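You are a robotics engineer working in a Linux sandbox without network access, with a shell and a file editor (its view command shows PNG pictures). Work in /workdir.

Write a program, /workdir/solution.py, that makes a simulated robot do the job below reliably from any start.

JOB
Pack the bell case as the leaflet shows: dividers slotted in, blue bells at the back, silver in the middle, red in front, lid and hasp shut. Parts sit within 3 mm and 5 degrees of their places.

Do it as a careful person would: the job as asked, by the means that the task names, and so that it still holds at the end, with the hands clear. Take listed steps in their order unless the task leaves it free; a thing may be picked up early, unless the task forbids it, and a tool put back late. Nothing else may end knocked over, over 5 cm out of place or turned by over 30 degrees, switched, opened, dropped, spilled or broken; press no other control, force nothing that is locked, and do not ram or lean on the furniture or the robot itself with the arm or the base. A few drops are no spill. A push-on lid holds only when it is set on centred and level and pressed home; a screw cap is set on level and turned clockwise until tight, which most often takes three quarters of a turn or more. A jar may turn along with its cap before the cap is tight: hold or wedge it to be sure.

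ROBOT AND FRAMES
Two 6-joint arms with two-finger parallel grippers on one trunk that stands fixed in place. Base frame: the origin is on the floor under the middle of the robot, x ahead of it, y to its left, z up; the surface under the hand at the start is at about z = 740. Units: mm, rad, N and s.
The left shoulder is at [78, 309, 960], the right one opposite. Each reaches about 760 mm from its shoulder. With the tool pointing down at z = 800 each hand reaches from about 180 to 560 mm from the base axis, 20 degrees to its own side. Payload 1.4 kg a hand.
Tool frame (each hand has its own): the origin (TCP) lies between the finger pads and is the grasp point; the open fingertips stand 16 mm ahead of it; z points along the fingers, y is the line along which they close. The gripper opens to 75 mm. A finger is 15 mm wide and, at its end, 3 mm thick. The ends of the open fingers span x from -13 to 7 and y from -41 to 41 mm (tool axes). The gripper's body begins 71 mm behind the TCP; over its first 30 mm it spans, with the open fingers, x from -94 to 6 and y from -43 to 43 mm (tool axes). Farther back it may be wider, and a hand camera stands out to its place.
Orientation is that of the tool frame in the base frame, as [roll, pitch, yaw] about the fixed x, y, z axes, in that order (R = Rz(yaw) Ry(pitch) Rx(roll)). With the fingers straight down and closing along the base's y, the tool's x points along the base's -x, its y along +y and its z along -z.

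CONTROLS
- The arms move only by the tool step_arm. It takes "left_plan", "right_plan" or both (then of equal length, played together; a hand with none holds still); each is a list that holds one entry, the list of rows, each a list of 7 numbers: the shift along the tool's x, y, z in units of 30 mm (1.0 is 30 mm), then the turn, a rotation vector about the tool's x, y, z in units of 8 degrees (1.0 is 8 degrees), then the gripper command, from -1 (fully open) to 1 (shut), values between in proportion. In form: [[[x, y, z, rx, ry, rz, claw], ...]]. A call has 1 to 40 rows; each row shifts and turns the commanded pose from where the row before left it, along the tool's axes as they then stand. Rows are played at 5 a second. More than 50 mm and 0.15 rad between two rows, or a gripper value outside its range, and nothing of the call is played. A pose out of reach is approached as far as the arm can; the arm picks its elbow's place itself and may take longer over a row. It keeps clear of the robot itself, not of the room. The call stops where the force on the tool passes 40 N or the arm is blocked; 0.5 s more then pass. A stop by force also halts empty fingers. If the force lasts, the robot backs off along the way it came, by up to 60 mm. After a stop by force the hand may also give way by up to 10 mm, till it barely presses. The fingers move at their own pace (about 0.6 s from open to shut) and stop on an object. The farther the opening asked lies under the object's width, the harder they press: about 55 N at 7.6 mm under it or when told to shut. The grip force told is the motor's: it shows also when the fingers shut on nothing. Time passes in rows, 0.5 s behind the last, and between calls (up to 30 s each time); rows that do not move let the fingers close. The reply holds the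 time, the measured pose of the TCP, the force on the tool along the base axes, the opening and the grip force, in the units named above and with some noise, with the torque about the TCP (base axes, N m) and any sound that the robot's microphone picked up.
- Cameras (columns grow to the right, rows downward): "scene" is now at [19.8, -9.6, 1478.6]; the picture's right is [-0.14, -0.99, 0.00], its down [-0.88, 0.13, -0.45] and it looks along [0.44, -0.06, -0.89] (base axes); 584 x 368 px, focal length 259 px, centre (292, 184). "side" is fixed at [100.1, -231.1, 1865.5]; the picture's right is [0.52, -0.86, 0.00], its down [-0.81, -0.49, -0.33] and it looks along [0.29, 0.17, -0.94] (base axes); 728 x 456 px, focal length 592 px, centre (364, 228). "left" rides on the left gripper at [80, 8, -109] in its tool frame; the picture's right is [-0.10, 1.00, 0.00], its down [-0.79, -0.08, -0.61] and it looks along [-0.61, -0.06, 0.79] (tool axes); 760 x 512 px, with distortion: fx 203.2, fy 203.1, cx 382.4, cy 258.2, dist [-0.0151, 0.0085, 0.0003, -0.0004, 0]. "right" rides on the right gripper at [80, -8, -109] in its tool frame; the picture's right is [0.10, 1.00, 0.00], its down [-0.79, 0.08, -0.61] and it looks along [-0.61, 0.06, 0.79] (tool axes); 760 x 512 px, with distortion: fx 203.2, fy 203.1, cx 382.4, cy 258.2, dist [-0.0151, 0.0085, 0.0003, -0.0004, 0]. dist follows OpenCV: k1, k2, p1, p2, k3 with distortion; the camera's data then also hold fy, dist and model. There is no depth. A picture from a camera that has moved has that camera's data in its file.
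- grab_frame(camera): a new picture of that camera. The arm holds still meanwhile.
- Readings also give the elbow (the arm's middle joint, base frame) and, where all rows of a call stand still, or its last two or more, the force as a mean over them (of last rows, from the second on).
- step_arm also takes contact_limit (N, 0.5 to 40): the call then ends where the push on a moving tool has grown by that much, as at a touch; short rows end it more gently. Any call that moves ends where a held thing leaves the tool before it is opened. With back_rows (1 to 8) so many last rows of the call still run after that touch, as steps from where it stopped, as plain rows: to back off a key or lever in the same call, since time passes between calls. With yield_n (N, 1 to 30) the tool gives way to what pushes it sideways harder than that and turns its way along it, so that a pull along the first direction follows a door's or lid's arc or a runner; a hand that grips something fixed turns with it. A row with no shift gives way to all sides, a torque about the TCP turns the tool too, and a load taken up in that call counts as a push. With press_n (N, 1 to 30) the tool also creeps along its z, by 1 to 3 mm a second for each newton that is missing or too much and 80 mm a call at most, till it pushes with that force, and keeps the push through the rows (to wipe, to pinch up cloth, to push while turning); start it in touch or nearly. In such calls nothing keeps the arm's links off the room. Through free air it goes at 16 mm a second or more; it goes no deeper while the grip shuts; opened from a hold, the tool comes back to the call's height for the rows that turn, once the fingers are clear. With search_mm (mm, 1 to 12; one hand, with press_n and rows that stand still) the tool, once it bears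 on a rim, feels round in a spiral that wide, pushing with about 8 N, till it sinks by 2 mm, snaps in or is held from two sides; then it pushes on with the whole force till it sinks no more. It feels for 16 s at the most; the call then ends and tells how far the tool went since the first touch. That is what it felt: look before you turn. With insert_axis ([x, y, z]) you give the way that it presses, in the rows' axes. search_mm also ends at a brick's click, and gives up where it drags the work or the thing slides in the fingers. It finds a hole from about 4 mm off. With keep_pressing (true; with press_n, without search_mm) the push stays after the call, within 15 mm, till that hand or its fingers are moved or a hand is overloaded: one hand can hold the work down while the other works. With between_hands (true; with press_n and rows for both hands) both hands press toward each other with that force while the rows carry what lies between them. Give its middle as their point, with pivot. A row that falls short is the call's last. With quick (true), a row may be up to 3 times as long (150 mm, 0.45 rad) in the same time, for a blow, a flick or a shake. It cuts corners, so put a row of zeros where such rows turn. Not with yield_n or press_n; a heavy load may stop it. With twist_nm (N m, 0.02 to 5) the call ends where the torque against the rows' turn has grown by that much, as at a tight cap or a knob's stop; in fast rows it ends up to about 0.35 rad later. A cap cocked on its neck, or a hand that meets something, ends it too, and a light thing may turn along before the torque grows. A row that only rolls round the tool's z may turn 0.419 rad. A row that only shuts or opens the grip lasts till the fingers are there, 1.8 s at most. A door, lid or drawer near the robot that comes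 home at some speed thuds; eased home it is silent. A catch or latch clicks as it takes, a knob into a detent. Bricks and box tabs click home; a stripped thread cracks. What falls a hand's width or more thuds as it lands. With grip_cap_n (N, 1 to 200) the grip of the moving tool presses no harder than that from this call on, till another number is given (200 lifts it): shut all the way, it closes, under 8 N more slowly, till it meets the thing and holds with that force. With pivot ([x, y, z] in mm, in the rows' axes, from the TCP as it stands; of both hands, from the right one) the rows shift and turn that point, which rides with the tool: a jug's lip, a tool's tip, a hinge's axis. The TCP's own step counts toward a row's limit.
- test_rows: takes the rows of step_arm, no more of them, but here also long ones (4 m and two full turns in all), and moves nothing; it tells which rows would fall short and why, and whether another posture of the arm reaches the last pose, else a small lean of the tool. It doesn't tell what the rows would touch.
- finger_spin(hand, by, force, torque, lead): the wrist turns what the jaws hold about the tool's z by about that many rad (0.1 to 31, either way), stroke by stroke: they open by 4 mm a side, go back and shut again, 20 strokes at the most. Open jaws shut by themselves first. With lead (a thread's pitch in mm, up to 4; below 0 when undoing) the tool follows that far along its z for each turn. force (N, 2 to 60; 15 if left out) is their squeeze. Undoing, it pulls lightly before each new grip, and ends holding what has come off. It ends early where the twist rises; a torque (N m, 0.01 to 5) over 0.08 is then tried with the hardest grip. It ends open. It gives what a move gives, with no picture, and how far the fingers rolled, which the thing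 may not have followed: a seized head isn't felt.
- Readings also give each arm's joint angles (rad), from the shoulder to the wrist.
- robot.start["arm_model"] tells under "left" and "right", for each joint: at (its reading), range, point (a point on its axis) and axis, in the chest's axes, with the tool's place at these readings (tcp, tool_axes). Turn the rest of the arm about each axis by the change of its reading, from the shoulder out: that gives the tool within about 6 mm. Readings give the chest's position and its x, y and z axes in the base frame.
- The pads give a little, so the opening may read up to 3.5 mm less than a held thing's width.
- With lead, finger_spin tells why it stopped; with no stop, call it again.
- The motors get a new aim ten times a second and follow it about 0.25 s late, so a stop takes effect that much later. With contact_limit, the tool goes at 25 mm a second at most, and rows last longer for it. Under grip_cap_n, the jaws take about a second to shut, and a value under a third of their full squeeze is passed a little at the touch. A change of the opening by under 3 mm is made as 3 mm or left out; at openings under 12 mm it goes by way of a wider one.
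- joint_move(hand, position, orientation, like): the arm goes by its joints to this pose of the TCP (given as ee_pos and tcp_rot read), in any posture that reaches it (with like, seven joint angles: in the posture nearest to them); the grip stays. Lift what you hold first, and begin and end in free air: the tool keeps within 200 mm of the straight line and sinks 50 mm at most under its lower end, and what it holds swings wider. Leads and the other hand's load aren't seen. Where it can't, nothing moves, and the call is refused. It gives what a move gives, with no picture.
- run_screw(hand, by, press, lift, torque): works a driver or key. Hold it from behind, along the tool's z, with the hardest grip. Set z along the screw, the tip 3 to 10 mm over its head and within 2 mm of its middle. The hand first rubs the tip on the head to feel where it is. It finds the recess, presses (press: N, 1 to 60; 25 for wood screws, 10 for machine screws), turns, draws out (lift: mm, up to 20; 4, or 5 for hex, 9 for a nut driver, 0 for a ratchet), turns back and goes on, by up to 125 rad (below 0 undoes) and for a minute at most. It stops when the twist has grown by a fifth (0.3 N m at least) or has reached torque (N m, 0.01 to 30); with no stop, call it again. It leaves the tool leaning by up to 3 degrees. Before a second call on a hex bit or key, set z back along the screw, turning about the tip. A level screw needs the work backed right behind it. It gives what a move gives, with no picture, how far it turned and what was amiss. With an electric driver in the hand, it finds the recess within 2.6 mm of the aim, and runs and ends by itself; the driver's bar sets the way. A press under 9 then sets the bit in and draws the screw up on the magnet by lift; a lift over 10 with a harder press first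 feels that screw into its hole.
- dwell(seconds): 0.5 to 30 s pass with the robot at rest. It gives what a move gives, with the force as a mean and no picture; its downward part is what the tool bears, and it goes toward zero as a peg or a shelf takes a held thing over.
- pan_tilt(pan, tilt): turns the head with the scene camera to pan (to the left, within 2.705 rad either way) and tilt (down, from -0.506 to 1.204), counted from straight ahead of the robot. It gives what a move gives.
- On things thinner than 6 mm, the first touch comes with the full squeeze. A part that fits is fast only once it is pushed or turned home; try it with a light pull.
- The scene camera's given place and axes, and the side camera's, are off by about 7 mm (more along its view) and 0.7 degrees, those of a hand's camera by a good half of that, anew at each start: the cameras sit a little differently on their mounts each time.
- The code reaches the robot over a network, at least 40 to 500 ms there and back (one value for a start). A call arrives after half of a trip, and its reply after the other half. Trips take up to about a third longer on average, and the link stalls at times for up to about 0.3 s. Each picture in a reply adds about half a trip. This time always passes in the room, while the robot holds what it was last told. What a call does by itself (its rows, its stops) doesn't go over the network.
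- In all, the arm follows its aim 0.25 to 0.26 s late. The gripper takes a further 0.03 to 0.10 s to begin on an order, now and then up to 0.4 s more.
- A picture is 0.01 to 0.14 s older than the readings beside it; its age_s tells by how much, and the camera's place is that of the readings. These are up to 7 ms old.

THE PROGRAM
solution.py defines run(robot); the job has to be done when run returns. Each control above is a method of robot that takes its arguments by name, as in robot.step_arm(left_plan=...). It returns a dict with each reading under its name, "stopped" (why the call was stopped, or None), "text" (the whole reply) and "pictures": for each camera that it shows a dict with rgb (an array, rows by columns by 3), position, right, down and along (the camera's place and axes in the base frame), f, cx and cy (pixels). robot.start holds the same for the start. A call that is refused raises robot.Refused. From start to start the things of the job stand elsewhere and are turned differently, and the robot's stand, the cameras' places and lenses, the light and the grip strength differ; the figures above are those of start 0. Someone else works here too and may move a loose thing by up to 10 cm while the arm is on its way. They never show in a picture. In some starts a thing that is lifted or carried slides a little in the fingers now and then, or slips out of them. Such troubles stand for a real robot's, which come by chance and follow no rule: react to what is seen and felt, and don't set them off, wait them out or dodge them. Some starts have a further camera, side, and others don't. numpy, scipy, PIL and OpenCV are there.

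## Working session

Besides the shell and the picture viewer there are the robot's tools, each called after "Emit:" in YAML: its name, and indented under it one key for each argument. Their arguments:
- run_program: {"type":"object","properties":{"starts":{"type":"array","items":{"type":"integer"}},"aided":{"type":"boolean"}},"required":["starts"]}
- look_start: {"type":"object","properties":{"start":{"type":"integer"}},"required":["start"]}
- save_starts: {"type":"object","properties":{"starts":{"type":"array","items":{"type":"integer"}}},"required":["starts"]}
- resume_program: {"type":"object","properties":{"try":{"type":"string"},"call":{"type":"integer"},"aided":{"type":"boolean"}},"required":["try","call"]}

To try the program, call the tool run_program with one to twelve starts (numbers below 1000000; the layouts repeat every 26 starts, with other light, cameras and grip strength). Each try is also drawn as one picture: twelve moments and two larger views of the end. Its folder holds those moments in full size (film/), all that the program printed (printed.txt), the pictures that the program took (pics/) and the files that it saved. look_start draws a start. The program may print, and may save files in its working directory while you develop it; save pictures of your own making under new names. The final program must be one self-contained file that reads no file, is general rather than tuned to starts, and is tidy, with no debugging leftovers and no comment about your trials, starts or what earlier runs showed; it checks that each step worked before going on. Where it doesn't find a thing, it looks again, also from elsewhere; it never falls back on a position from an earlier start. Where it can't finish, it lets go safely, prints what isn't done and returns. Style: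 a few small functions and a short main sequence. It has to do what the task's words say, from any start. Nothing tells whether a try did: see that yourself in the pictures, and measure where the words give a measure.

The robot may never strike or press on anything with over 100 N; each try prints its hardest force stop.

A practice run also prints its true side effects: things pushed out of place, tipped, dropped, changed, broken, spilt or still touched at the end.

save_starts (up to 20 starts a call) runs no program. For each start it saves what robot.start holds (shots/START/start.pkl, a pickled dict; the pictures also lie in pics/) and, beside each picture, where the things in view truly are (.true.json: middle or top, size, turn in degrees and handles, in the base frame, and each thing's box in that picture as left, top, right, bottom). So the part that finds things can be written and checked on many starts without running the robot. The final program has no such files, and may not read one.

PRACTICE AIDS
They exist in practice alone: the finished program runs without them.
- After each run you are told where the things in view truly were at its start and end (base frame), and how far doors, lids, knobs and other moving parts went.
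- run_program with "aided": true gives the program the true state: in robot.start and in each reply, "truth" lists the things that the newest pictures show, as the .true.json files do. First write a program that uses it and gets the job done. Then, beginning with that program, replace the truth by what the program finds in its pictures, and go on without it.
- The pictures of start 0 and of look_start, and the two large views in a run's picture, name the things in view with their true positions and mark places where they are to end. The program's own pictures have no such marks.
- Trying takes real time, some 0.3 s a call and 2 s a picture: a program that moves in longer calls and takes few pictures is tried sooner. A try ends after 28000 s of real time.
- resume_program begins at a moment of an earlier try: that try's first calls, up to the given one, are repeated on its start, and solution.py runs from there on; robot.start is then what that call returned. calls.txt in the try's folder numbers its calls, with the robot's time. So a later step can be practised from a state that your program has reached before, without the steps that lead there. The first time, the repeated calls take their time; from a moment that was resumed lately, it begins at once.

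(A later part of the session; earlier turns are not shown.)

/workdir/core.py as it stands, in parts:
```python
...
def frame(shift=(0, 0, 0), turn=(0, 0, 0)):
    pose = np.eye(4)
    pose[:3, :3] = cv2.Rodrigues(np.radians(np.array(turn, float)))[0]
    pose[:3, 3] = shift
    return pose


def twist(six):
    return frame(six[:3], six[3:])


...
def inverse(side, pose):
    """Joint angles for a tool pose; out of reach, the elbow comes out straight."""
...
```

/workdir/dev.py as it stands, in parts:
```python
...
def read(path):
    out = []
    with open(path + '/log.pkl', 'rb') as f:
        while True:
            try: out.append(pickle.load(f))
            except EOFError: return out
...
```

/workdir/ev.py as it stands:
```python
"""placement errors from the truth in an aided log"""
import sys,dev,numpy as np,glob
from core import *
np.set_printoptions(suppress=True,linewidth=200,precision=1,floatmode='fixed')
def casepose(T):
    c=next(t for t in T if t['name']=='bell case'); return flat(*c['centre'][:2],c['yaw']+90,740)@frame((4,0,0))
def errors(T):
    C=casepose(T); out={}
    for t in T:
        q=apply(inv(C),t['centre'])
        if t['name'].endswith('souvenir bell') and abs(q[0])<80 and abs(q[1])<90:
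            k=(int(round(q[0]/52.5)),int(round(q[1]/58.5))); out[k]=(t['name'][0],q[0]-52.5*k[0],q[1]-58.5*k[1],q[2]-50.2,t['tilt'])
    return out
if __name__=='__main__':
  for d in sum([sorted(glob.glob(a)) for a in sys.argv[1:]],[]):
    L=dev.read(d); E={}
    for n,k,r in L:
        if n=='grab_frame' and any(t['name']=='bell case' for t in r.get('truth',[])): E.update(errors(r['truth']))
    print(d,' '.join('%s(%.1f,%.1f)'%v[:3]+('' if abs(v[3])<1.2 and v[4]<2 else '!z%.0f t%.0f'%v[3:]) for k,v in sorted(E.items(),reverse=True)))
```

Emit:
run_program:
  starts: [21,1,7,9]
  aided: true

```text
start 21: the program ran to its end; ended at 1207 s after 744 calls; force stops 0; side effects: none; picture: runs/020_start21/film.png
truly, at the start (base frame, mm): bell case middle [348.0, 119.0, 768.0], turned -89.0 degrees; long divider middle [410.0, 402.0, 767.0], turned -85.0 degrees; short divider middle [330.0, 395.0, 767.0], turned -85.0 degrees; long divider middle [370.0, 399.0, 767.0], turned -85.0 degrees; short divider middle [291.0, 392.0, 767.0], turned -85.0 degrees; blue souvenir bell middle [420.0, -168.0, 788.0], turned 91.0 degrees; blue souvenir bell middle [271.0, -246.0, 788.0], turned 91.0 degrees; blue souvenir bell middle [343.0, -95.0, 788.0], turned 91.0 degrees; silver souvenir bell middle [268.0, -96.0, 788.0], turned 91.0 degrees; silver souvenir bell middle [421.0, -243.0, 788.0], turned 91.0 degrees; silver souvenir bell middle [345.0, -170.0, 788.0], turned 91.0 degrees; red souvenir bell middle [346.0, -245.0, 788.0], turned 91.0 degrees; red souvenir bell middle [418.0, -93.0, 788.0], turned 91.0 degrees; red souvenir bell middle [270.0, -171.0, 788.0], turned 91.0 degrees; brass hasp middle [482.0, 121.0, 991.0], turned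 to 80.0 degrees (shut 0.0, open 100.0); bell case lid middle [486.0, 121.0, 877.0], turned to 100.0 degrees (shut 0.0, open 100.0)
truly, at the end (base frame, mm): bell case middle [352.0, 115.0, 768.0], turned -88.0 degrees; long divider middle [330.0, 114.0, 769.0], turned 92.0 degrees; short divider middle [357.0, 86.0, 769.0], turned -178.0 degrees; long divider middle [382.0, 116.0, 769.0], turned 92.0 degrees; short divider middle [355.0, 144.0, 769.0], turned -178.0 degrees; blue souvenir bell middle [410.0, 57.0, 790.0], turned 79.0 degrees; blue souvenir bell middle [406.0, 174.0, 790.0], turned 71.0 degrees; blue souvenir bell middle [407.0, 117.0, 790.0], turned 103.0 degrees; silver souvenir bell middle [357.0, 114.0, 790.0], turned 69.0 degrees; silver souvenir bell middle [359.0, 56.0, 790.0], turned 128.0 degrees; silver souvenir bell middle [355.0, 172.0, 790.0], turned 94.0 degrees; red souvenir bell middle [305.0, 55.0, 790.0], turned 126.0 degrees; red souvenir bell middle [302.0, 170.0, 790.0], turned 139.0 degrees; red souvenir bell middle [303.0, 113.0, 790.0], turned 82.0 degrees; divider tray middle [348.0, 397.0, 753.0], turned -85.0 degrees; souvenir bell tray middle [345.0, -170.0, 747.0], turned -89.0 degrees
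truly, parts that move: brass hasp turns from 0 (shut) to 100 (open) degrees: 80 at the start, 2 to 80.1 on the way, 2 at the end; bell case lid turns from 0 (shut) to 100 (open) degrees: 100 at the start, -0 to 100 on the way, -0 at the end
238 a blue part does not sit in its place [array([237., 482., 960.]), array([410., 184., 920.])]
675 stopped in row 6 (right hand): the held thing left the tool; the commanded pose is now the measured one [array([237., 483., 961.]), array([ 361., -244.,  867.])]

start 1: the program ran to its end; ended at 817 s after 438 calls; force stops 0; side effects: none; picture: runs/020_start1/film.png
truly, at the start (base frame, mm): bell case middle [383.0, 168.0, 768.0], turned -89.0 degrees; long divider middle [413.0, 439.0, 767.0], turned -86.0 degrees; short divider middle [333.0, 433.0, 767.0], turned -86.0 degrees; long divider middle [373.0, 436.0, 767.0], turned -86.0 degrees; short divider middle [293.0, 430.0, 767.0], turned -86.0 degrees; blue souvenir bell middle [408.0, -141.0, 788.0], turned 85.0 degrees; blue souvenir bell middle [252.0, -204.0, 788.0], turned 85.0 degrees; blue souvenir bell middle [340.0, -60.0, 788.0], turned 85.0 degrees; silver souvenir bell middle [265.0, -54.0, 788.0], turned 85.0 degrees; silver souvenir bell middle [418.0, -234.0, 788.0], turned -96.0 degrees; silver souvenir bell middle [334.0, -135.0, 788.0], turned 85.0 degrees; red souvenir bell middle [327.0, -210.0, 788.0], turned 85.0 degrees; red souvenir bell middle [415.0, -67.0, 788.0], turned 85.0 degrees; red souvenir bell middle [259.0, -129.0, 788.0], turned 85.0 degrees; brass hasp middle [517.0, 170.0, 991.0], turned to 80.0 degrees (shut 0.0, open 100.0); souvenir bell tray middle [334.0, -135.0, 747.0], turned -95.0 degrees
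truly, at the end (base frame, mm): bell case middle [383.0, 167.0, 768.0], turned -89.0 degrees; long divider middle [361.0, 167.0, 769.0], turned 91.0 degrees; short divider middle [388.0, 138.0, 769.0], turned -179.0 degrees; long divider middle [414.0, 168.0, 769.0], turned 91.0 degrees; short divider middle [387.0, 196.0, 769.0], turned -179.0 degrees; blue souvenir bell middle [440.0, 109.0, 790.0], turned 43.0 degrees; blue souvenir bell middle [437.0, 227.0, 790.0], turned 151.0 degrees; blue souvenir bell middle [438.0, 169.0, 790.0], turned 138.0 degrees; silver souvenir bell middle [387.0, 166.0, 790.0], turned 103.0 degrees; silver souvenir bell middle [387.0, 108.0, 790.0], turned -67.0 degrees; silver souvenir bell middle [385.0, 227.0, 790.0], turned 115.0 degrees; red souvenir bell middle [334.0, 166.0, 790.0], turned 113.0 degrees; red souvenir bell middle [333.0, 223.0, 790.0], turned 92.0 degrees; divider tray middle [352.0, 434.0, 753.0], turned -86.0 degrees; brass hasp middle [298.0, 166.0, 783.0], turned to 1.8 degrees (shut 0.0, open 100.0); bell case lid middle [387.0, 168.0, 828.0], turned to -0.0 degrees (shut 0.0, open 100.0)
truly, parts that move: brass hasp turns from 0 (shut) to 100 (open) degrees: 80 at the start, 1.8 to 80.1 on the way, 1.8 at the end; bell case lid turns from 0 (shut) to 100 (open) degrees: 100 at the start, -0 to 100 on the way, -0 at the end

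start 7: the program ran to its end; ended at 1021 s after 677 calls; force stops 0; side effects: none; picture: runs/020_start7/film.png
truly, at the start (base frame, mm): bell case middle [400.0, 127.0, 768.0], turned -94.0 degrees; long divider middle [415.0, 441.0, 767.0], turned -85.0 degrees; short divider middle [336.0, 433.0, 767.0], turned -85.0 degrees; long divider middle [375.0, 437.0, 767.0], turned -85.0 degrees; short divider middle [296.0, 430.0, 767.0], turned -85.0 degrees; blue souvenir bell middle [410.0, -140.0, 788.0], turned 90.0 degrees; blue souvenir bell middle [260.0, -215.0, 788.0], turned 90.0 degrees; blue souvenir bell middle [335.0, -65.0, 788.0], turned 90.0 degrees; silver souvenir bell middle [260.0, -65.0, 788.0], turned 90.0 degrees; silver souvenir bell middle [410.0, -215.0, 788.0], turned 90.0 degrees; silver souvenir bell middle [335.0, -140.0, 788.0], turned 90.0 degrees; red souvenir bell middle [335.0, -215.0, 788.0], turned 90.0 degrees; red souvenir bell middle [410.0, -65.0, 788.0], turned 90.0 degrees; red souvenir bell middle [260.0, -140.0, 788.0], turned 90.0 degrees; souvenir bell tray middle [335.0, -140.0, 747.0], turned -90.0 degrees; brass hasp middle [534.0, 118.0, 991.0], turned to 80.0 degrees (shut 0.0, open 100.0)
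truly, at the end (base frame, mm): bell case middle [405.0, 130.0, 768.0], turned -96.0 degrees; long divider middle [383.0, 133.0, 769.0], turned 84.0 degrees; short divider middle [406.0, 100.0, 769.0], turned 174.0 degrees; long divider middle [434.0, 127.0, 769.0], turned 84.0 degrees; short divider middle [412.0, 158.0, 769.0], turned 174.0 degrees; blue souvenir bell middle [454.0, 67.0, 790.0], turned 109.0 degrees; blue souvenir bell middle [460.0, 122.0, 790.0], turned 50.0 degrees; blue souvenir bell middle [465.0, 183.0, 790.0], turned 148.0 degrees; silver souvenir bell middle [402.0, 71.0, 790.0], turned 60.0 degrees; silver souvenir bell middle [416.0, 189.0, 790.0], turned 120.0 degrees; red souvenir bell middle [358.0, 134.0, 790.0], turned 109.0 degrees; red souvenir bell middle [350.0, 77.0, 790.0], turned 107.0 degrees; red souvenir bell middle [364.0, 192.0, 790.0], turned 108.0 degrees; divider tray middle [356.0, 435.0, 753.0], turned -84.0 degrees; brass hasp middle [321.0, 139.0, 783.0], turned to -0.0 degrees (shut 0.0, open 100.0); bell case lid middle [409.0, 129.0, 828.0], turned to -0.0 degrees (shut 0.0, open 100.0)
truly, parts that move: brass hasp turns from 0 (shut) to 100 (open) degrees: 80 at the start, -0 to 80.1 on the way, -0 at the end; bell case lid turns from 0 (shut) to 100 (open) degrees: 100 at the start, -0 to 100 on the way, -0 at the end
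370 a blue part does not sit in its place [array([455.,  81., 919.]), array([ 241., -479.,  961.])]

start 9: the program ran to its end; ended at 1182 s after 778 calls; force stops 0; side effects: none; picture: runs/020_start9/film.png
truly, at the start (base frame, mm): bell case middle [423.0, 152.0, 768.0], turned -89.0 degrees; long divider middle [459.0, 454.0, 767.0], turned -77.0 degrees; short divider middle [381.0, 436.0, 767.0], turned -77.0 degrees; long divider middle [420.0, 445.0, 767.0], turned -77.0 degrees; short divider middle [342.0, 427.0, 767.0], turned -77.0 degrees; blue souvenir bell middle [460.0, -140.0, 788.0], turned 90.0 degrees; blue souvenir bell middle [310.0, -215.0, 788.0], turned 90.0 degrees; blue souvenir bell middle [385.0, -65.0, 788.0], turned 90.0 degrees; silver souvenir bell middle [310.0, -65.0, 788.0], turned 90.0 degrees; silver souvenir bell middle [460.0, -215.0, 788.0], turned 90.0 degrees; silver souvenir bell middle [385.0, -140.0, 788.0], turned 90.0 degrees; red souvenir bell middle [385.0, -215.0, 788.0], turned 90.0 degrees; red souvenir bell middle [460.0, -65.0, 788.0], turned 90.0 degrees; red souvenir bell middle [310.0, -140.0, 788.0], turned 90.0 degrees; brass hasp middle [557.0, 154.0, 991.0], turned to 80.0 degrees (shut 0.0, open 100.0); bell case lid middle [561.0, 154.0, 877.0], turned to 100.0 degrees (shut 0.0, open 100.0)
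truly, at the end (base frame, mm): bell case middle [471.0, 148.0, 768.0], turned -63.0 degrees; long divider middle [451.0, 138.0, 769.0], turned 117.0 degrees; short divider middle [488.0, 124.0, 769.0], turned -153.0 degrees; long divider middle [497.0, 162.0, 769.0], turned 117.0 degrees; short divider middle [461.0, 176.0, 769.0], turned -153.0 degrees; blue souvenir bell middle [546.0, 122.0, 790.0], turned 163.0 degrees; blue souvenir bell middle [519.0, 174.0, 790.0], turned 153.0 degrees; blue souvenir bell middle [493.0, 225.0, 790.0], turned 156.0 degrees; silver souvenir bell middle [473.0, 149.0, 790.0], turned 154.0 degrees; silver souvenir bell middle [501.0, 98.0, 790.0], turned 117.0 degrees; silver souvenir bell middle [447.0, 202.0, 790.0], turned 154.0 degrees; red souvenir bell middle [399.0, 177.0, 790.0], turned 129.0 degrees; red souvenir bell middle [455.0, 75.0, 790.0], turned 139.0 degrees; red souvenir bell middle [428.0, 124.0, 790.0], turned 106.0 degrees; divider tray middle [399.0, 440.0, 753.0], turned -77.0 degrees; bell case lid middle [474.0, 150.0, 828.0], turned to -0.0 degrees (shut 0.0, open 100.0)
truly, parts that move: brass hasp turns from 0 (shut) to 100 (open) degrees: 80 at the start, 4.4 to 80.1 on the way, 4.4 at the end; bell case lid turns from 0 (shut) to 100 (open) degrees: 100 at the start, -0 to 100 on the way, -0 at the end
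329 a blue part does not sit in its place [array([489., 208., 918.]), array([ 237., -481.,  960.])]
```

```bash
cd /workdir && python3 ev.py 'runs/020*'; grep -h "put\|hover\|TROUBLE" runs/020_start21/notes.txt | head -120
```

```text
runs/020_start1 b(-1.5,0.5) b(-1.5,1.0) b(-0.5,-0.5) s(-1.0,1.5) s(-0.0,-1.1) s(-1.0,-0.6) r(-0.5,-1.6) r(-0.5,-0.1) r(0.5,0.3)
runs/020_start21 b(-0.5,-1.4) b(-1.5,0.1) b(-0.6,-1.5) s(1.0,-1.6) s(1.0,-1.2) s(0.9,-0.7) r(0.4,-1.8) r(-0.5,-0.3) r(-0.6,0.2)
runs/020_start7 b(-2.4,0.5) b(-1.0,-2.2) b(-1.2,1.0) s(0.8,1.3) s(-0.9,-0.7) s(-0.8,-0.5) r(1.2,-1.1) r(1.3,-0.9) r(-0.7,0.0)
runs/020_start9 b(-1.9,0.1) b(-1.9,1.4) b(-1.5,1.3) s(-0.9,0.5) s(-1.8,-0.0) s(0.0,0.3) r(-2.5,0.0) r(-0.7,-1.9) r(1.1,0.7)
 39 hover [-0.8 -0.7  0.6]
 43 hover [-0.8 -0.6  0.6]
 53 put long [ 0.0  0.0 -0.4  0.0  0.0  0.0]
 73 hover [-0.0  0.5 -0.6]
 80 put long [ 0.0  0.0 -1.3  0.0  0.0  0.0]
 99 hover [ 1.2 -0.4  1.1]
102 hover [0.7 0.5 0.1]
109 put short [ 0.0  0.0 -0.2  0.0  0.0  0.0]
123 hover [ 0.4  0.3 -0.8]
130 put short [0.0 0.0 1.0 0.0 0.0 0.0]
156 hover [-1.2  0.8  1.7]
163 hover [-1.0  1.0 -0.5]
165 hover [-1.0  1.0 -0.4]
168 put blue [-1.3 -2.8  0.0  0.0  0.0  0.0]
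186 hover [-0.2  0.9 -1.2]
189 put blue [-1.3 -2.6  0.0  0.0  0.0  0.0]
213 hover [ 0.2 -0.2  0.4]
216 put blue [-1.8 -1.7  0.0  0.0  0.0  0.0]
235 hover [ 0.8  0.5 -0.9]
238 put blue [-2.4 -2.0  0.0  0.0  0.0  0.0]
238 TROUBLE a blue part does not sit in its place
266 hover [-0.1  3.3  2.8]
276 hover [-2.1 -0.3 -1.5]
283 hover [-0.7  0.5 -0.1]
286 put blue [-1.1 -2.2  0.0  0.0  0.0  0.0]
305 hover [ 0.5  0.2 -0.8]
308 put blue [-1.1 -1.2  0.0  0.0  0.0  0.0]
328 hover [-1.3  1.4 -0.7]
335 hover [-1.9  0.4 -0.3]
339 hover [-0.7  1.1  0.7]
342 put blue [-1.1 -2.3  0.0  0.0  0.0  0.0]
363 hover [-0.5 -0.5 -0.2]
366 put blue [-1.5  0.2  0.0  0.0  0.0  0.0]
392 hover [2.9 6.6 1.2]
402 hover [2.0 0.3 1.8]
412 hover [-0.5 -3.3 -0.1]
415 put blue [-0.6  2.8  0.0  0.0  0.0  0.0]
442 hover [2.3 4.4 2.0]
452 hover [ 4.0 -1.3 -1.8]
462 hover [-0.4  1.5  0.6]
465 put blue [-0.6 -1.3  0.0  0.0  0.0  0.0]
490 hover [ 1.2 -0.5 -0.9]
496 hover [-0.9  0.4  0.3]
498 hover [-1.2  0.4 -0.4]
501 put silver [ 0.3 -1.2  0.0  0.0  0.0  0.0]
521 hover [-1.3  0.8 -0.3]
523 hover [-1.2  1.1  0.3]
525 hover [-1.3  0.8 -0.3]
528 put silver [ 0.5 -1.6  0.0  0.0  0.0  0.0]
546 hover [ 1.0  0.4 -0.8]
556 hover [-1.1  0.5 -0.5]
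566 hover [-1.6 -0.1 -1.3]
569 put silver [ 1.1 -0.8  0.0  0.0  0.0  0.0]
595 hover [-1.9  2.0  1.7]
605 hover [-0.2  1.7  0.5]
607 hover [-0.7  0.8 -0.7]
610 put red [-0.3 -2.1  0.0  0.0  0.0  0.0]
632 hover [-1.5  1.3  0.2]
635 hover [-1.4  1.2  0.1]
637 hover [-0.9  1.2  0.1]
640 put red [ 0.1 -2.1  0.0  0.0  0.0  0.0]
659 hover [1.0 0.7 0.4]
663 hover [0.7 0.4 0.6]
666 put red [-1.1 -0.6  0.0  0.0  0.0  0.0]
675 TROUBLE stopped in row 6 (right hand): the held thing left the tool; the commanded pose is now the measured one
700 hover [-1.1  1.5 -1.6]
705 hover [-1.1  0.9 -0.2]
709 hover [-0.3 -0.5  0.0]
712 put red [-0.4  0.1  0.0  0.0  0.0  0.0]
```

```bash
cd /workdir && python3 - <<'E'
import dev,numpy as np
for d in ['runs/020_start9','runs/020_start7','runs/020_start21','runs/020_start1']:
    L=dev.read(d); last=None
    print(d)
    for i,(n,k,r) in enumerate(L):
        for t in r.get('truth',[]) or []:
            if t['name']=='bell case':
                v=(round(t['centre'][0]),round(t['centre'][1]),round(t['yaw']))
                if last is None or max(abs(np.array(v)-last))>=2: print('  ',i,n,v); last=np.array(v)
E
```

```text
runs/020_start9
   0 start (423, 152, -89)
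   196 step_arm (434, 147, -83)
   241 step_arm (439, 145, -80)
   243 step_arm (448, 141, -76)
   284 step_arm (452, 141, -74)
   327 step_arm (464, 140, -67)
   375 step_arm (466, 140, -67)
   385 step_arm (467, 143, -65)
   431 step_arm (469, 144, -65)
   435 step_arm (470, 148, -63)
runs/020_start7
   0 start (400, 127, -94)
   172 step_arm (402, 127, -94)
   202 step_arm (404, 128, -95)
   213 step_arm (405, 130, -96)
runs/020_start21
   0 start (348, 119, -89)
   413 step_arm (350, 117, -89)
   443 step_arm (352, 116, -88)
runs/020_start1
   0 start (383, 168, -89)
```

```bash
cd /workdir && awk '$1>=135 && $1<=345' runs/020_start9/notes.txt | cut -c1-150; sed -n 180,200p runs/020_start9/calls.txt | cut -c1-200
```

```text
135 travel left 1 13.36 11.84
137 look left case 0.71 [-0.1 -0.0  0.4  0.4  0.1  0.2] 2.58
137 measure short 0.41 [-0.2  0.1 -0.3 -0.0 -0.2 -0.1]
140 look left case 0.70 [-0.4  1.5  0.4  0.3  0.0 -0.2] 5.11
140 hover [ 0.6  1.9 -1.4]
142 look left case 0.70 [-0.2  1.4  0.3  0.3  0.0 -0.2] 4.36
142 hover [0.1 0.6 0.0]
143 down 36 [-1.3 -0.6 34.2  0.1  0.2  0.3]
144 down 15 [-1.4  0.0 14.5  0.1 -0.0  0.2]
145 down -3 [-0.9 -0.0 -0.5  0.1 -0.0  0.2]
149 look left case 0.70 [-0.3 -0.4  0.0  0.2 -0.0  0.0] 1.00
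149 measure short 0.88 [0.0 0.0 1.3 0.0 0.0 0.0]
149 put short [0.0 0.0 1.3 0.0 0.0 0.0]
149 plan right -22.75 12 22
149 plan left 9.78 -48 30
149 travel left 1 38.34 15
151 look left tray 0.51 [ -2.7 -12.5  -2.2   1.4  -0.9   1.5] 36.47
151 measure blue 0.72 [-0.1  0.0  0.0  0.0  0.0  0.0]
153 measure blue 0.71 [-0.9  0.6  1.0  0.0  0.0  0.0]
163 grip 11.10 [-0.9 -0.5  0.0  0.3  0.1  0.2]
164 travel left 1 18.87 15
166 look left case 0.75 [-0.9  1.8  0.5 -0.2  0.0 -0.2] 6.32
166 measure blue 0.72 [-0.0  0.3  0.2  0.3 -0.6  0.0]
168 look left case 0.72 [-0.2  1.0  0.3 -0.2 -0.0 -0.1] 1.86
168 measure blue 0.69 [-0.1 -0.0  0.1  0.0 -0.0  0.0]
175 look left case 0.73 [-0.4 -1.2 -0.1  0.2  0.5  0.1] 6.64
175 hover [-0.6 -2.6 -0.2]
185 look left case 0.71 [-0.3  1.1 -0.2  0.1 -0.1 -0.1] 2.20
185 hover [0.4 2.4 0.6]
195 look left case 0.71 [-0.6  2.1  0.2 -0.3 -0.1 -0.5] 9.77
195 hover [ 0.9  2.9 -0.2]
198 look left case 0.75 [-4.5  1.1  2.3 -3.0 -0.3 -5.3] 503.57
198 measure blue 0.56 [-1.9 -3.4  0.0  0.0  0.0  0.0]
198 put blue [-1.9 -3.4  0.0  0.0  0.0  0.0]
198 plan right -22.93 48 22
198 plan left 9.34 0 30
198 travel left 1 31.94 15
200 look left case 0.74 [ 0.2 -1.0 -0.3  0.0 -0.0  0.1] 1.17
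200 measure blue 0.51 [0.1 0.1 0.0 0.0 0.0 0.0]
202 measure blue 0.57 [-0.1 -0.1 -1.0  0.0  0.0  0.0]
210 grip 11.10 [-0.5  0.1  0.6 -0.4  0.2 -0.0]
211 travel left 1 22.70 15
213 look left case 0.73 [-0.8  1.5  0.3 -0.1  0.0 -0.1] 3.46
213 measure blue 0.72 [ 0.1  0.3  0.4  0.2 -0.8  0.0]
215 look left case 0.72 [-0.0  0.9  0.2  0.0  0.0 -0.0] 1.08
215 measure blue 0.69 [-0.2 -0.0  0.2  0.0 -0.0  0.0]
226 look left case 0.73 [-2.0  0.9  0.2  0.0  1.0  0.0] 21.48
226 hover [1.4 1.0 1.7]
236 look left case 0.73 [ 1.6  1.6 -0.9 -0.2  0.0 -0.4] 6.20
236 hover [-0.2  2.4 -0.8]
242 look left case 0.71 [-0.7  0.7  0.6 -1.4  0.1 -2.3] 78.74
242 hover [ 2.4  0.6 -0.7]
245 look left case 0.76 [-2.7 -3.8  1.7 -2.0 -0.2 -3.2] 133.92
245 measure blue 0.54 [-3.8 -0.9  0.0  0.0  0.0  0.0]
245 put blue [-3.8 -0.9  0.0  0.0  0.0  0.0]
245 plan right -22.84 36 22
245 plan left 9.21 0 30
245 travel left 1 33.86 15
247 look left case 0.74 [ 0.2 -1.5 -0.1 -0.1  0.1  0.2] 2.27
247 measure blue 0.56 [-0.5  0.1  0.0  0.0  0.0  0.0]
249 measure blue 0.58 [ 0.1  0.5 -1.8  0.0  0.0  0.0]
253 grip 11.10 [ 1.0 -0.1  0.4  0.2 -0.0  0.4]
254 travel left 1 22.70 15
256 look left case 0.72 [-0.5  1.2  0.3 -0.2  0.1 -0.1] 2.50
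256 measure blue 0.73 [-0.4  0.2  0.8  0.1 -0.9  0.0]
258 look left case 0.73 [-0.0  1.2  0.1 -0.1  0.1 -0.0] 1.94
258 measure blue 0.67 [-0.2 -0.0  0.1  0.0 -0.1  0.0]
269 look left case 0.72 [ 0.1  0.9 -0.2  0.0 -0.0 -0.1] 1.00
269 hover [ 2.6 -0.5  1.1]
279 look left case 0.73 [ 0.1  0.8 -0.4 -0.0  0.0 -0.1] 1.20
279 hover [1.2 0.4 0.9]
283 look left case 0.72 [-0.2  0.7 -0.1 -0.0  0.1 -0.1] 0.71
283 hover [ 0.4  0.7 -1.3]
286 look left case 0.73 [-2.1  0.0  0.7 -1.0 -0.0 -1.6] 51.12
286 measure blue 0.56 [-2.4 -0.6  0.0  0.0  0.0  0.0]
286 put blue [-2.4 -0.6  0.0  0.0  0.0  0.0]
286 plan right -22.88 36 22
286 plan left 9.18 0 30
286 travel left 1 31.02 15
288 look left case 0.72 [-0.1  0.1 -0.4 -0.1  0.0  0.0] 0.60
288 measure blue 0.51 [-0.1 -0.1  0.0  0.0  0.0  0.0]
290 measure blue 0.53 [ 0.3  1.7 -1.6  0.0  0.0  0.0]
294 grip 11.10 [ 0.0  0.0 -0.1 -0.1  0.0  0.1]
295 travel left 1 22.70 15
297 look left case 0.72 [-0.5  1.3  0.5 -0.2  0.1 -0.1] 2.85
297 measure blue 0.73 [-0.3  0.2  0.3  0.1 -0.8  0.0]
299 look left case 0.72 [-0.3  1.5  0.2 -0.0  0.1 -0.0] 2.84
299 measure blue 0.69 [-0.1 -0.1  0.1 -0.0 -0.1  0.0]
306 look left case 0.72 [-0.9  0.1 -0.0  0.1  1.0  0.1] 17.52
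306 hover [-0.7 -1.4  0.2]
316 look left case 0.72 [-0.1  1.0 -0.8  0.0 -0.1  0.1] 2.16
316 hover [-1.6  2.2  2.1]
326 look left case 0.72 [-0.5  2.9 -0.2 -0.4 -0.0 -0.7] 18.74
326 hover [ 0.9  2.9 -1.1]
329 look left case 0.74 [-4.4  1.4  2.2 -3.2 -0.2 -5.7] 550.60
329 measure blue 0.52 [-3.3 -2.0  0.0  0.0  0.0  0.0]
329 put blue [-3.3 -2.0  0.0  0.0  0.0  0.0]
329 TROUBLE a blue part does not sit in its place
330 travel left 1 19.32 15
334 spot case [554.2 176.5  23.9] 0.22
334 spot case [612.1 202.6  24.9] 0.17
334 spot case [507.8 155.5  23.2] 0.34
334 spot case [462.0 135.6  23.0] 0.55
334 spot rack [394.1 423.8  13.1] 0.50
334 spot rack [377.3 425.3 -75.5] 0.34
334 spot rack [364.7 434.2  66.3] 0.12
334 spot rack [394.1 423.5  13.4] 0.50
334 spot tray [ 382.2 -140.0    0.3] 0.35
334 spot tray [429.8 403.2  12.9] 0.11
334 spot tray [381.9 -65.3   0.2] 0.24
334 spot tray [ 380.8 -214.5   -0.4] 0.22
334 plan right -22.90 24 22
334 plan left 9.05 0 30
334 travel left 1 18.72 15
336 look left case 0.75 [ 0.5 -1.3 -0.6 -0.0  0.1  0.2] 0.49
336 measure blue 0.51 [-0.4  0.2  0.0  0.0  0.0  0.0]
338 measure blue 0.52 [ 0.7  0.8 -0.9  0.0  0.0  0.0]
180 305.3 s step_arm
181 306.5 s step_arm
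182 307.7 s step_arm
183 308.9 s step_arm
184 310.1 s step_arm
185 310.2 s grab_frame
186 311.6 s step_arm
187 312.8 s step_arm
188 314.1 s step_arm
189 315.3 s step_arm
190 316.5 s step_arm
191 317.7 s step_arm
192 318.9 s step_arm
193 320.1 s step_arm
194 321.4 s step_arm
195 321.5 s grab_frame
196 323.1 s step_arm
197 325.7 s step_arm
198 325.8 s grab_frame
199 327.9 s step_arm
200 328.0 s grab_frame
```

View /workdir/runs/020_start9/film.png

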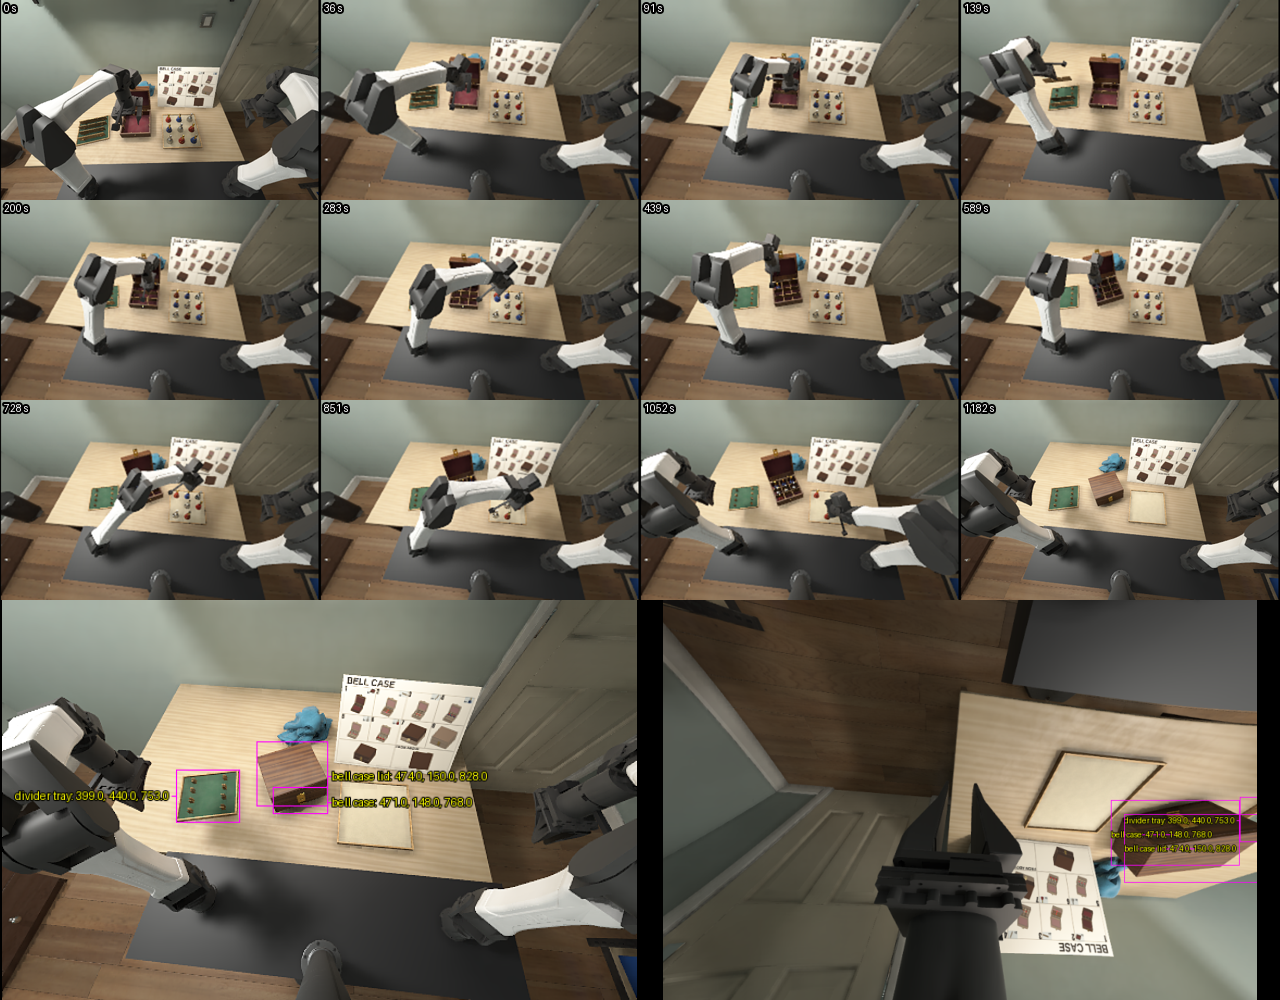

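```bash
cd /workdir && cat > tr.py <<'E'
"""trace of commanded vs measured: tr.py run a b [arm]"""
import sys,dev,numpy as np
from core import *
np.set_printoptions(precision=1,suppress=True,linewidth=200,floatmode='fixed',sign=' ')
L=dev.read(sys.argv[1]); a,b=int(sys.argv[2]),int(sys.argv[3]); name=sys.argv[4] if len(sys.argv)>4 else 'left'; side=1 if name=='left' else -1
def P(r):
    p=frame(r[name+'_ee_pos']); p[:3,:3]=Rotation.from_euler('xyz',r[name+'_tcp_rot']).as_matrix(); return p
cmd=P(L[0][2])
for i,(n,k,r) in enumerate(L[:b+1]):
    if n=='step_arm':
        for row in k.get(name+'_plan',[[]])[0]: cmd=cmd@twist(np.array(row[:6])*(30,30,30,8,8,8))
        if r['stopped']: cmd=P(r)
        if i>=a: print(i,len(k.get(name+'_plan',[[]])[0]),'cmd',cmd[:3,3],'meas',P(r)[:3,3],'c-m',cmd[:3,3]-P(r)[:3,3],'dq',inverse(side,cmd)-inverse(side,P(r)),'F',np.array(r[name+'_force']),r[name+'_finger_gap'],r['stopped'] or '')
    elif i>=a: print(i,n)
print(inverse(side,cmd))
E
python3 tr.py runs/020_start9 164 198
```

```text
164 12 cmd [386.1 -71.8 920.6] meas [383.0 -70.6 915.1] c-m [ 3.1 -1.2  5.5] dq [-0.2 -0.5 -0.1 -0.6 -0.0 -0.2] F [-0.8  0.5 -1.9] 11.1 
165 14 cmd [ 482.6  211.0  914.5] meas [ 476.9  208.3  915.3] c-m [ 5.7  2.7 -0.8] dq [-0.5  0.7 -0.5 -0.7  0.0 -0.2] F [-3.1  0.3 -1.7] 11.1 
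166 grab_frame
167 6 cmd [ 483.1  213.9  871.2] meas [ 478.3  211.1  873.2] c-m [ 4.8  2.8 -2.0] dq [-0.3  1.0 -0.8 -0.2  0.4 -0.4] F [ 0.5  0.0  0.8] 11.1 
168 grab_frame
169 4 cmd [ 485.4  213.5  866.1] meas [ 479.6  212.5  867.3] c-m [ 5.8  1.0 -1.2] dq [-0.1  0.9 -0.9 -0.4  0.4 -0.2] F [-3.6  0.8 -0.8] 11.1 
170 3 cmd [ 486.8  211.7  865.6] meas [ 483.0  211.0  866.2] c-m [ 3.8  0.7 -0.6] dq [-0.0  0.5 -0.5 -0.4  0.4 -0.1] F [-2.8  0.8 -0.1] 11.1 
171 11 cmd [ 485.6  211.1  832.8] meas [ 482.9  209.9  837.7] c-m [ 2.7  1.2 -4.9] dq [-0.1  0.9 -0.1 -0.9  0.2 -0.1] F [ 0.1  1.0  0.8] 11.1 
172 6 cmd [ 484.4  211.2  821.5] meas [ 481.4  210.9  825.8] c-m [ 3.0  0.3 -4.3] dq [-0.0  1.0 -0.3 -0.8  0.2 -0.1] F [-0.6  0.2  1.9] 11.1 
173 3 cmd [ 484.3  210.6  819.0] meas [ 481.4  211.0  824.0] c-m [ 2.9 -0.4 -5.0] dq [ 0.0  1.0 -0.1 -1.1  0.2 -0.0] F [-1.3  1.1  0.1] 11.1 
174 3 cmd [ 484.3  209.8  817.8] meas [ 481.4  210.5  822.9] c-m [ 2.9 -0.7 -5.1] dq [ 0.1  1.1 -0.3 -0.9  0.2 -0.0] F [-0.5  0.0  1.2] 11.1 
175 grab_frame
176 3 cmd [ 483.9  207.8  817.6] meas [ 480.4  209.6  821.1] c-m [ 3.5 -1.8 -3.5] dq [ 0.2  1.0 -0.4 -0.8  0.2  0.0] F [-2.3  0.4  1.4] 11.1 
177 3 cmd [ 484.3  206.3  819.0] meas [ 479.8  209.1  820.9] c-m [ 4.5 -2.8 -1.9] dq [ 0.2  0.9 -0.7 -0.6  0.1 -0.0] F [-3.0  0.6  0.2] 11.1 
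178 3 cmd [ 485.3  205.2  820.5] meas [ 479.5  208.8  820.9] c-m [ 5.8 -3.6 -0.4] dq [ 0.3  0.8 -0.9 -0.7  0.0 -0.1] F [-3.7  2.6  0.8] 11.1 
179 3 cmd [ 486.7  204.1  822.1] meas [ 478.1  208.4  821.5] c-m [ 8.6 -4.3  0.6] dq [ 0.3  1.0 -1.3 -0.9 -0.0 -0.2] F [-3.1  0.9  0.0] 11.2 
180 3 cmd [ 489.6  203.3  823.1] meas [ 479.6  208.0  822.0] c-m [10.0 -4.7  1.1] dq [ 0.3  0.9 -1.2 -1.3  0.1 -0.2] F [-4.7  1.4  0.3] 11.1 
181 3 cmd [ 491.8  202.7  823.8] meas [ 484.1  204.3  822.9] c-m [ 7.7 -1.6  0.9] dq [ 0.1  0.7 -1.0 -0.8  0.4 -0.2] F [-1.8  0.3  0.6] 11.2 
182 3 cmd [ 490.2  205.3  823.8] meas [ 485.3  205.3  823.5] c-m [ 4.9 -0.0  0.3] dq [-0.0  0.4 -0.4 -0.9  0.2 -0.3] F [-0.3 -0.4  0.0] 11.1 
183 3 cmd [ 487.4  207.1  823.3] meas [ 482.3  206.6  821.1] c-m [ 5.1  0.5  2.2] dq [-0.1  0.1 -0.3 -0.8  0.2 -0.3] F [ 2.8 -0.2 -1.9] 11.1 
184 3 cmd [ 487.0  207.8  824.6] meas [ 482.4  207.3  822.4] c-m [ 4.6  0.5  2.2] dq [-0.1  0.0 -0.3 -0.7  0.2 -0.3] F [ 2.9 -0.9 -0.8] 11.2 
185 grab_frame
186 3 cmd [ 487.3  209.6  825.1] meas [ 482.4  207.6  822.3] c-m [ 4.9  2.0  2.8] dq [-0.3 -0.0 -0.3 -0.6  0.3 -0.3] F [ 1.8 -1.2 -2.0] 11.2 
187 3 cmd [ 487.3  211.3  825.5] meas [ 482.6  207.8  822.8] c-m [ 4.7  3.5  2.7] dq [-0.4 -0.1 -0.2 -0.6  0.4 -0.3] F [ 1.0 -0.8 -0.9] 11.1 
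188 3 cmd [ 487.1  212.8  825.6] meas [ 482.5  208.1  822.7] c-m [ 4.6  4.7  2.9] dq [-0.6 -0.2 -0.0 -0.7  0.4 -0.2] F [ 0.0 -1.1 -0.8] 11.1 
189 3 cmd [ 487.0  214.1  825.7] meas [ 482.2  208.4  822.9] c-m [ 4.8  5.7  2.8] dq [-0.6 -0.2 -0.2 -0.6  0.8  0.0] F [ 1.9 -1.4 -0.7] 11.1 
190 3 cmd [ 487.2  215.5  825.7] meas [ 482.2  208.5  822.9] c-m [ 5.0  7.0  2.8] dq [-0.7 -0.2 -0.0 -0.7  1.0  0.2] F [ 2.1 -1.7 -1.2] 11.2 
191 3 cmd [ 487.4  216.8  825.6] meas [ 482.3  208.9  822.8] c-m [ 5.1  7.9  2.8] dq [-0.8 -0.2 -0.0 -0.7  1.1  0.1] F [ 0.6 -2.3 -1.1] 11.1 
192 3 cmd [ 487.6  218.0  825.6] meas [ 482.4  209.0  822.7] c-m [ 5.2  9.0  2.9] dq [-0.9 -0.2 -0.0 -0.6  1.2  0.1] F [ 1.3 -4.8 -0.1] 11.2 
193 3 cmd [ 487.7  219.1  825.7] meas [ 482.5  209.3  822.7] c-m [ 5.2  9.8  3.0] dq [-0.9 -0.3  0.0 -0.7  1.4  0.2] F [ 2.2 -1.4 -0.8] 11.1 
194 3 cmd [ 487.8  220.1  825.8] meas [ 482.5  209.4  822.7] c-m [  5.3  10.7   3.1] dq [-1.0 -0.3 -0.0 -0.5  1.5  0.3] F [ 1.8 -3.3 -2.0] 11.1 
195 grab_frame
196 3 cmd [ 487.8  220.1  825.8] meas [ 483.6  209.1  823.3] c-m [  4.2  11.0   2.5] dq [-0.9 -0.2 -0.1 -0.2  1.8  0.6] F [ 2.3 -3.8 -1.6] 23.9 
197 10 cmd [ 487.5  210.0  923.7] meas [ 485.5  207.9  921.3] c-m [ 2.0  2.1  2.4] dq [-0.2 -0.0 -0.4  0.1  0.4  0.1] F [ 0.1  0.4 -1.4] 24.1 
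198 grab_frame
[ 13.1  19.6  96.8  33.8  96.2  11.5]
```

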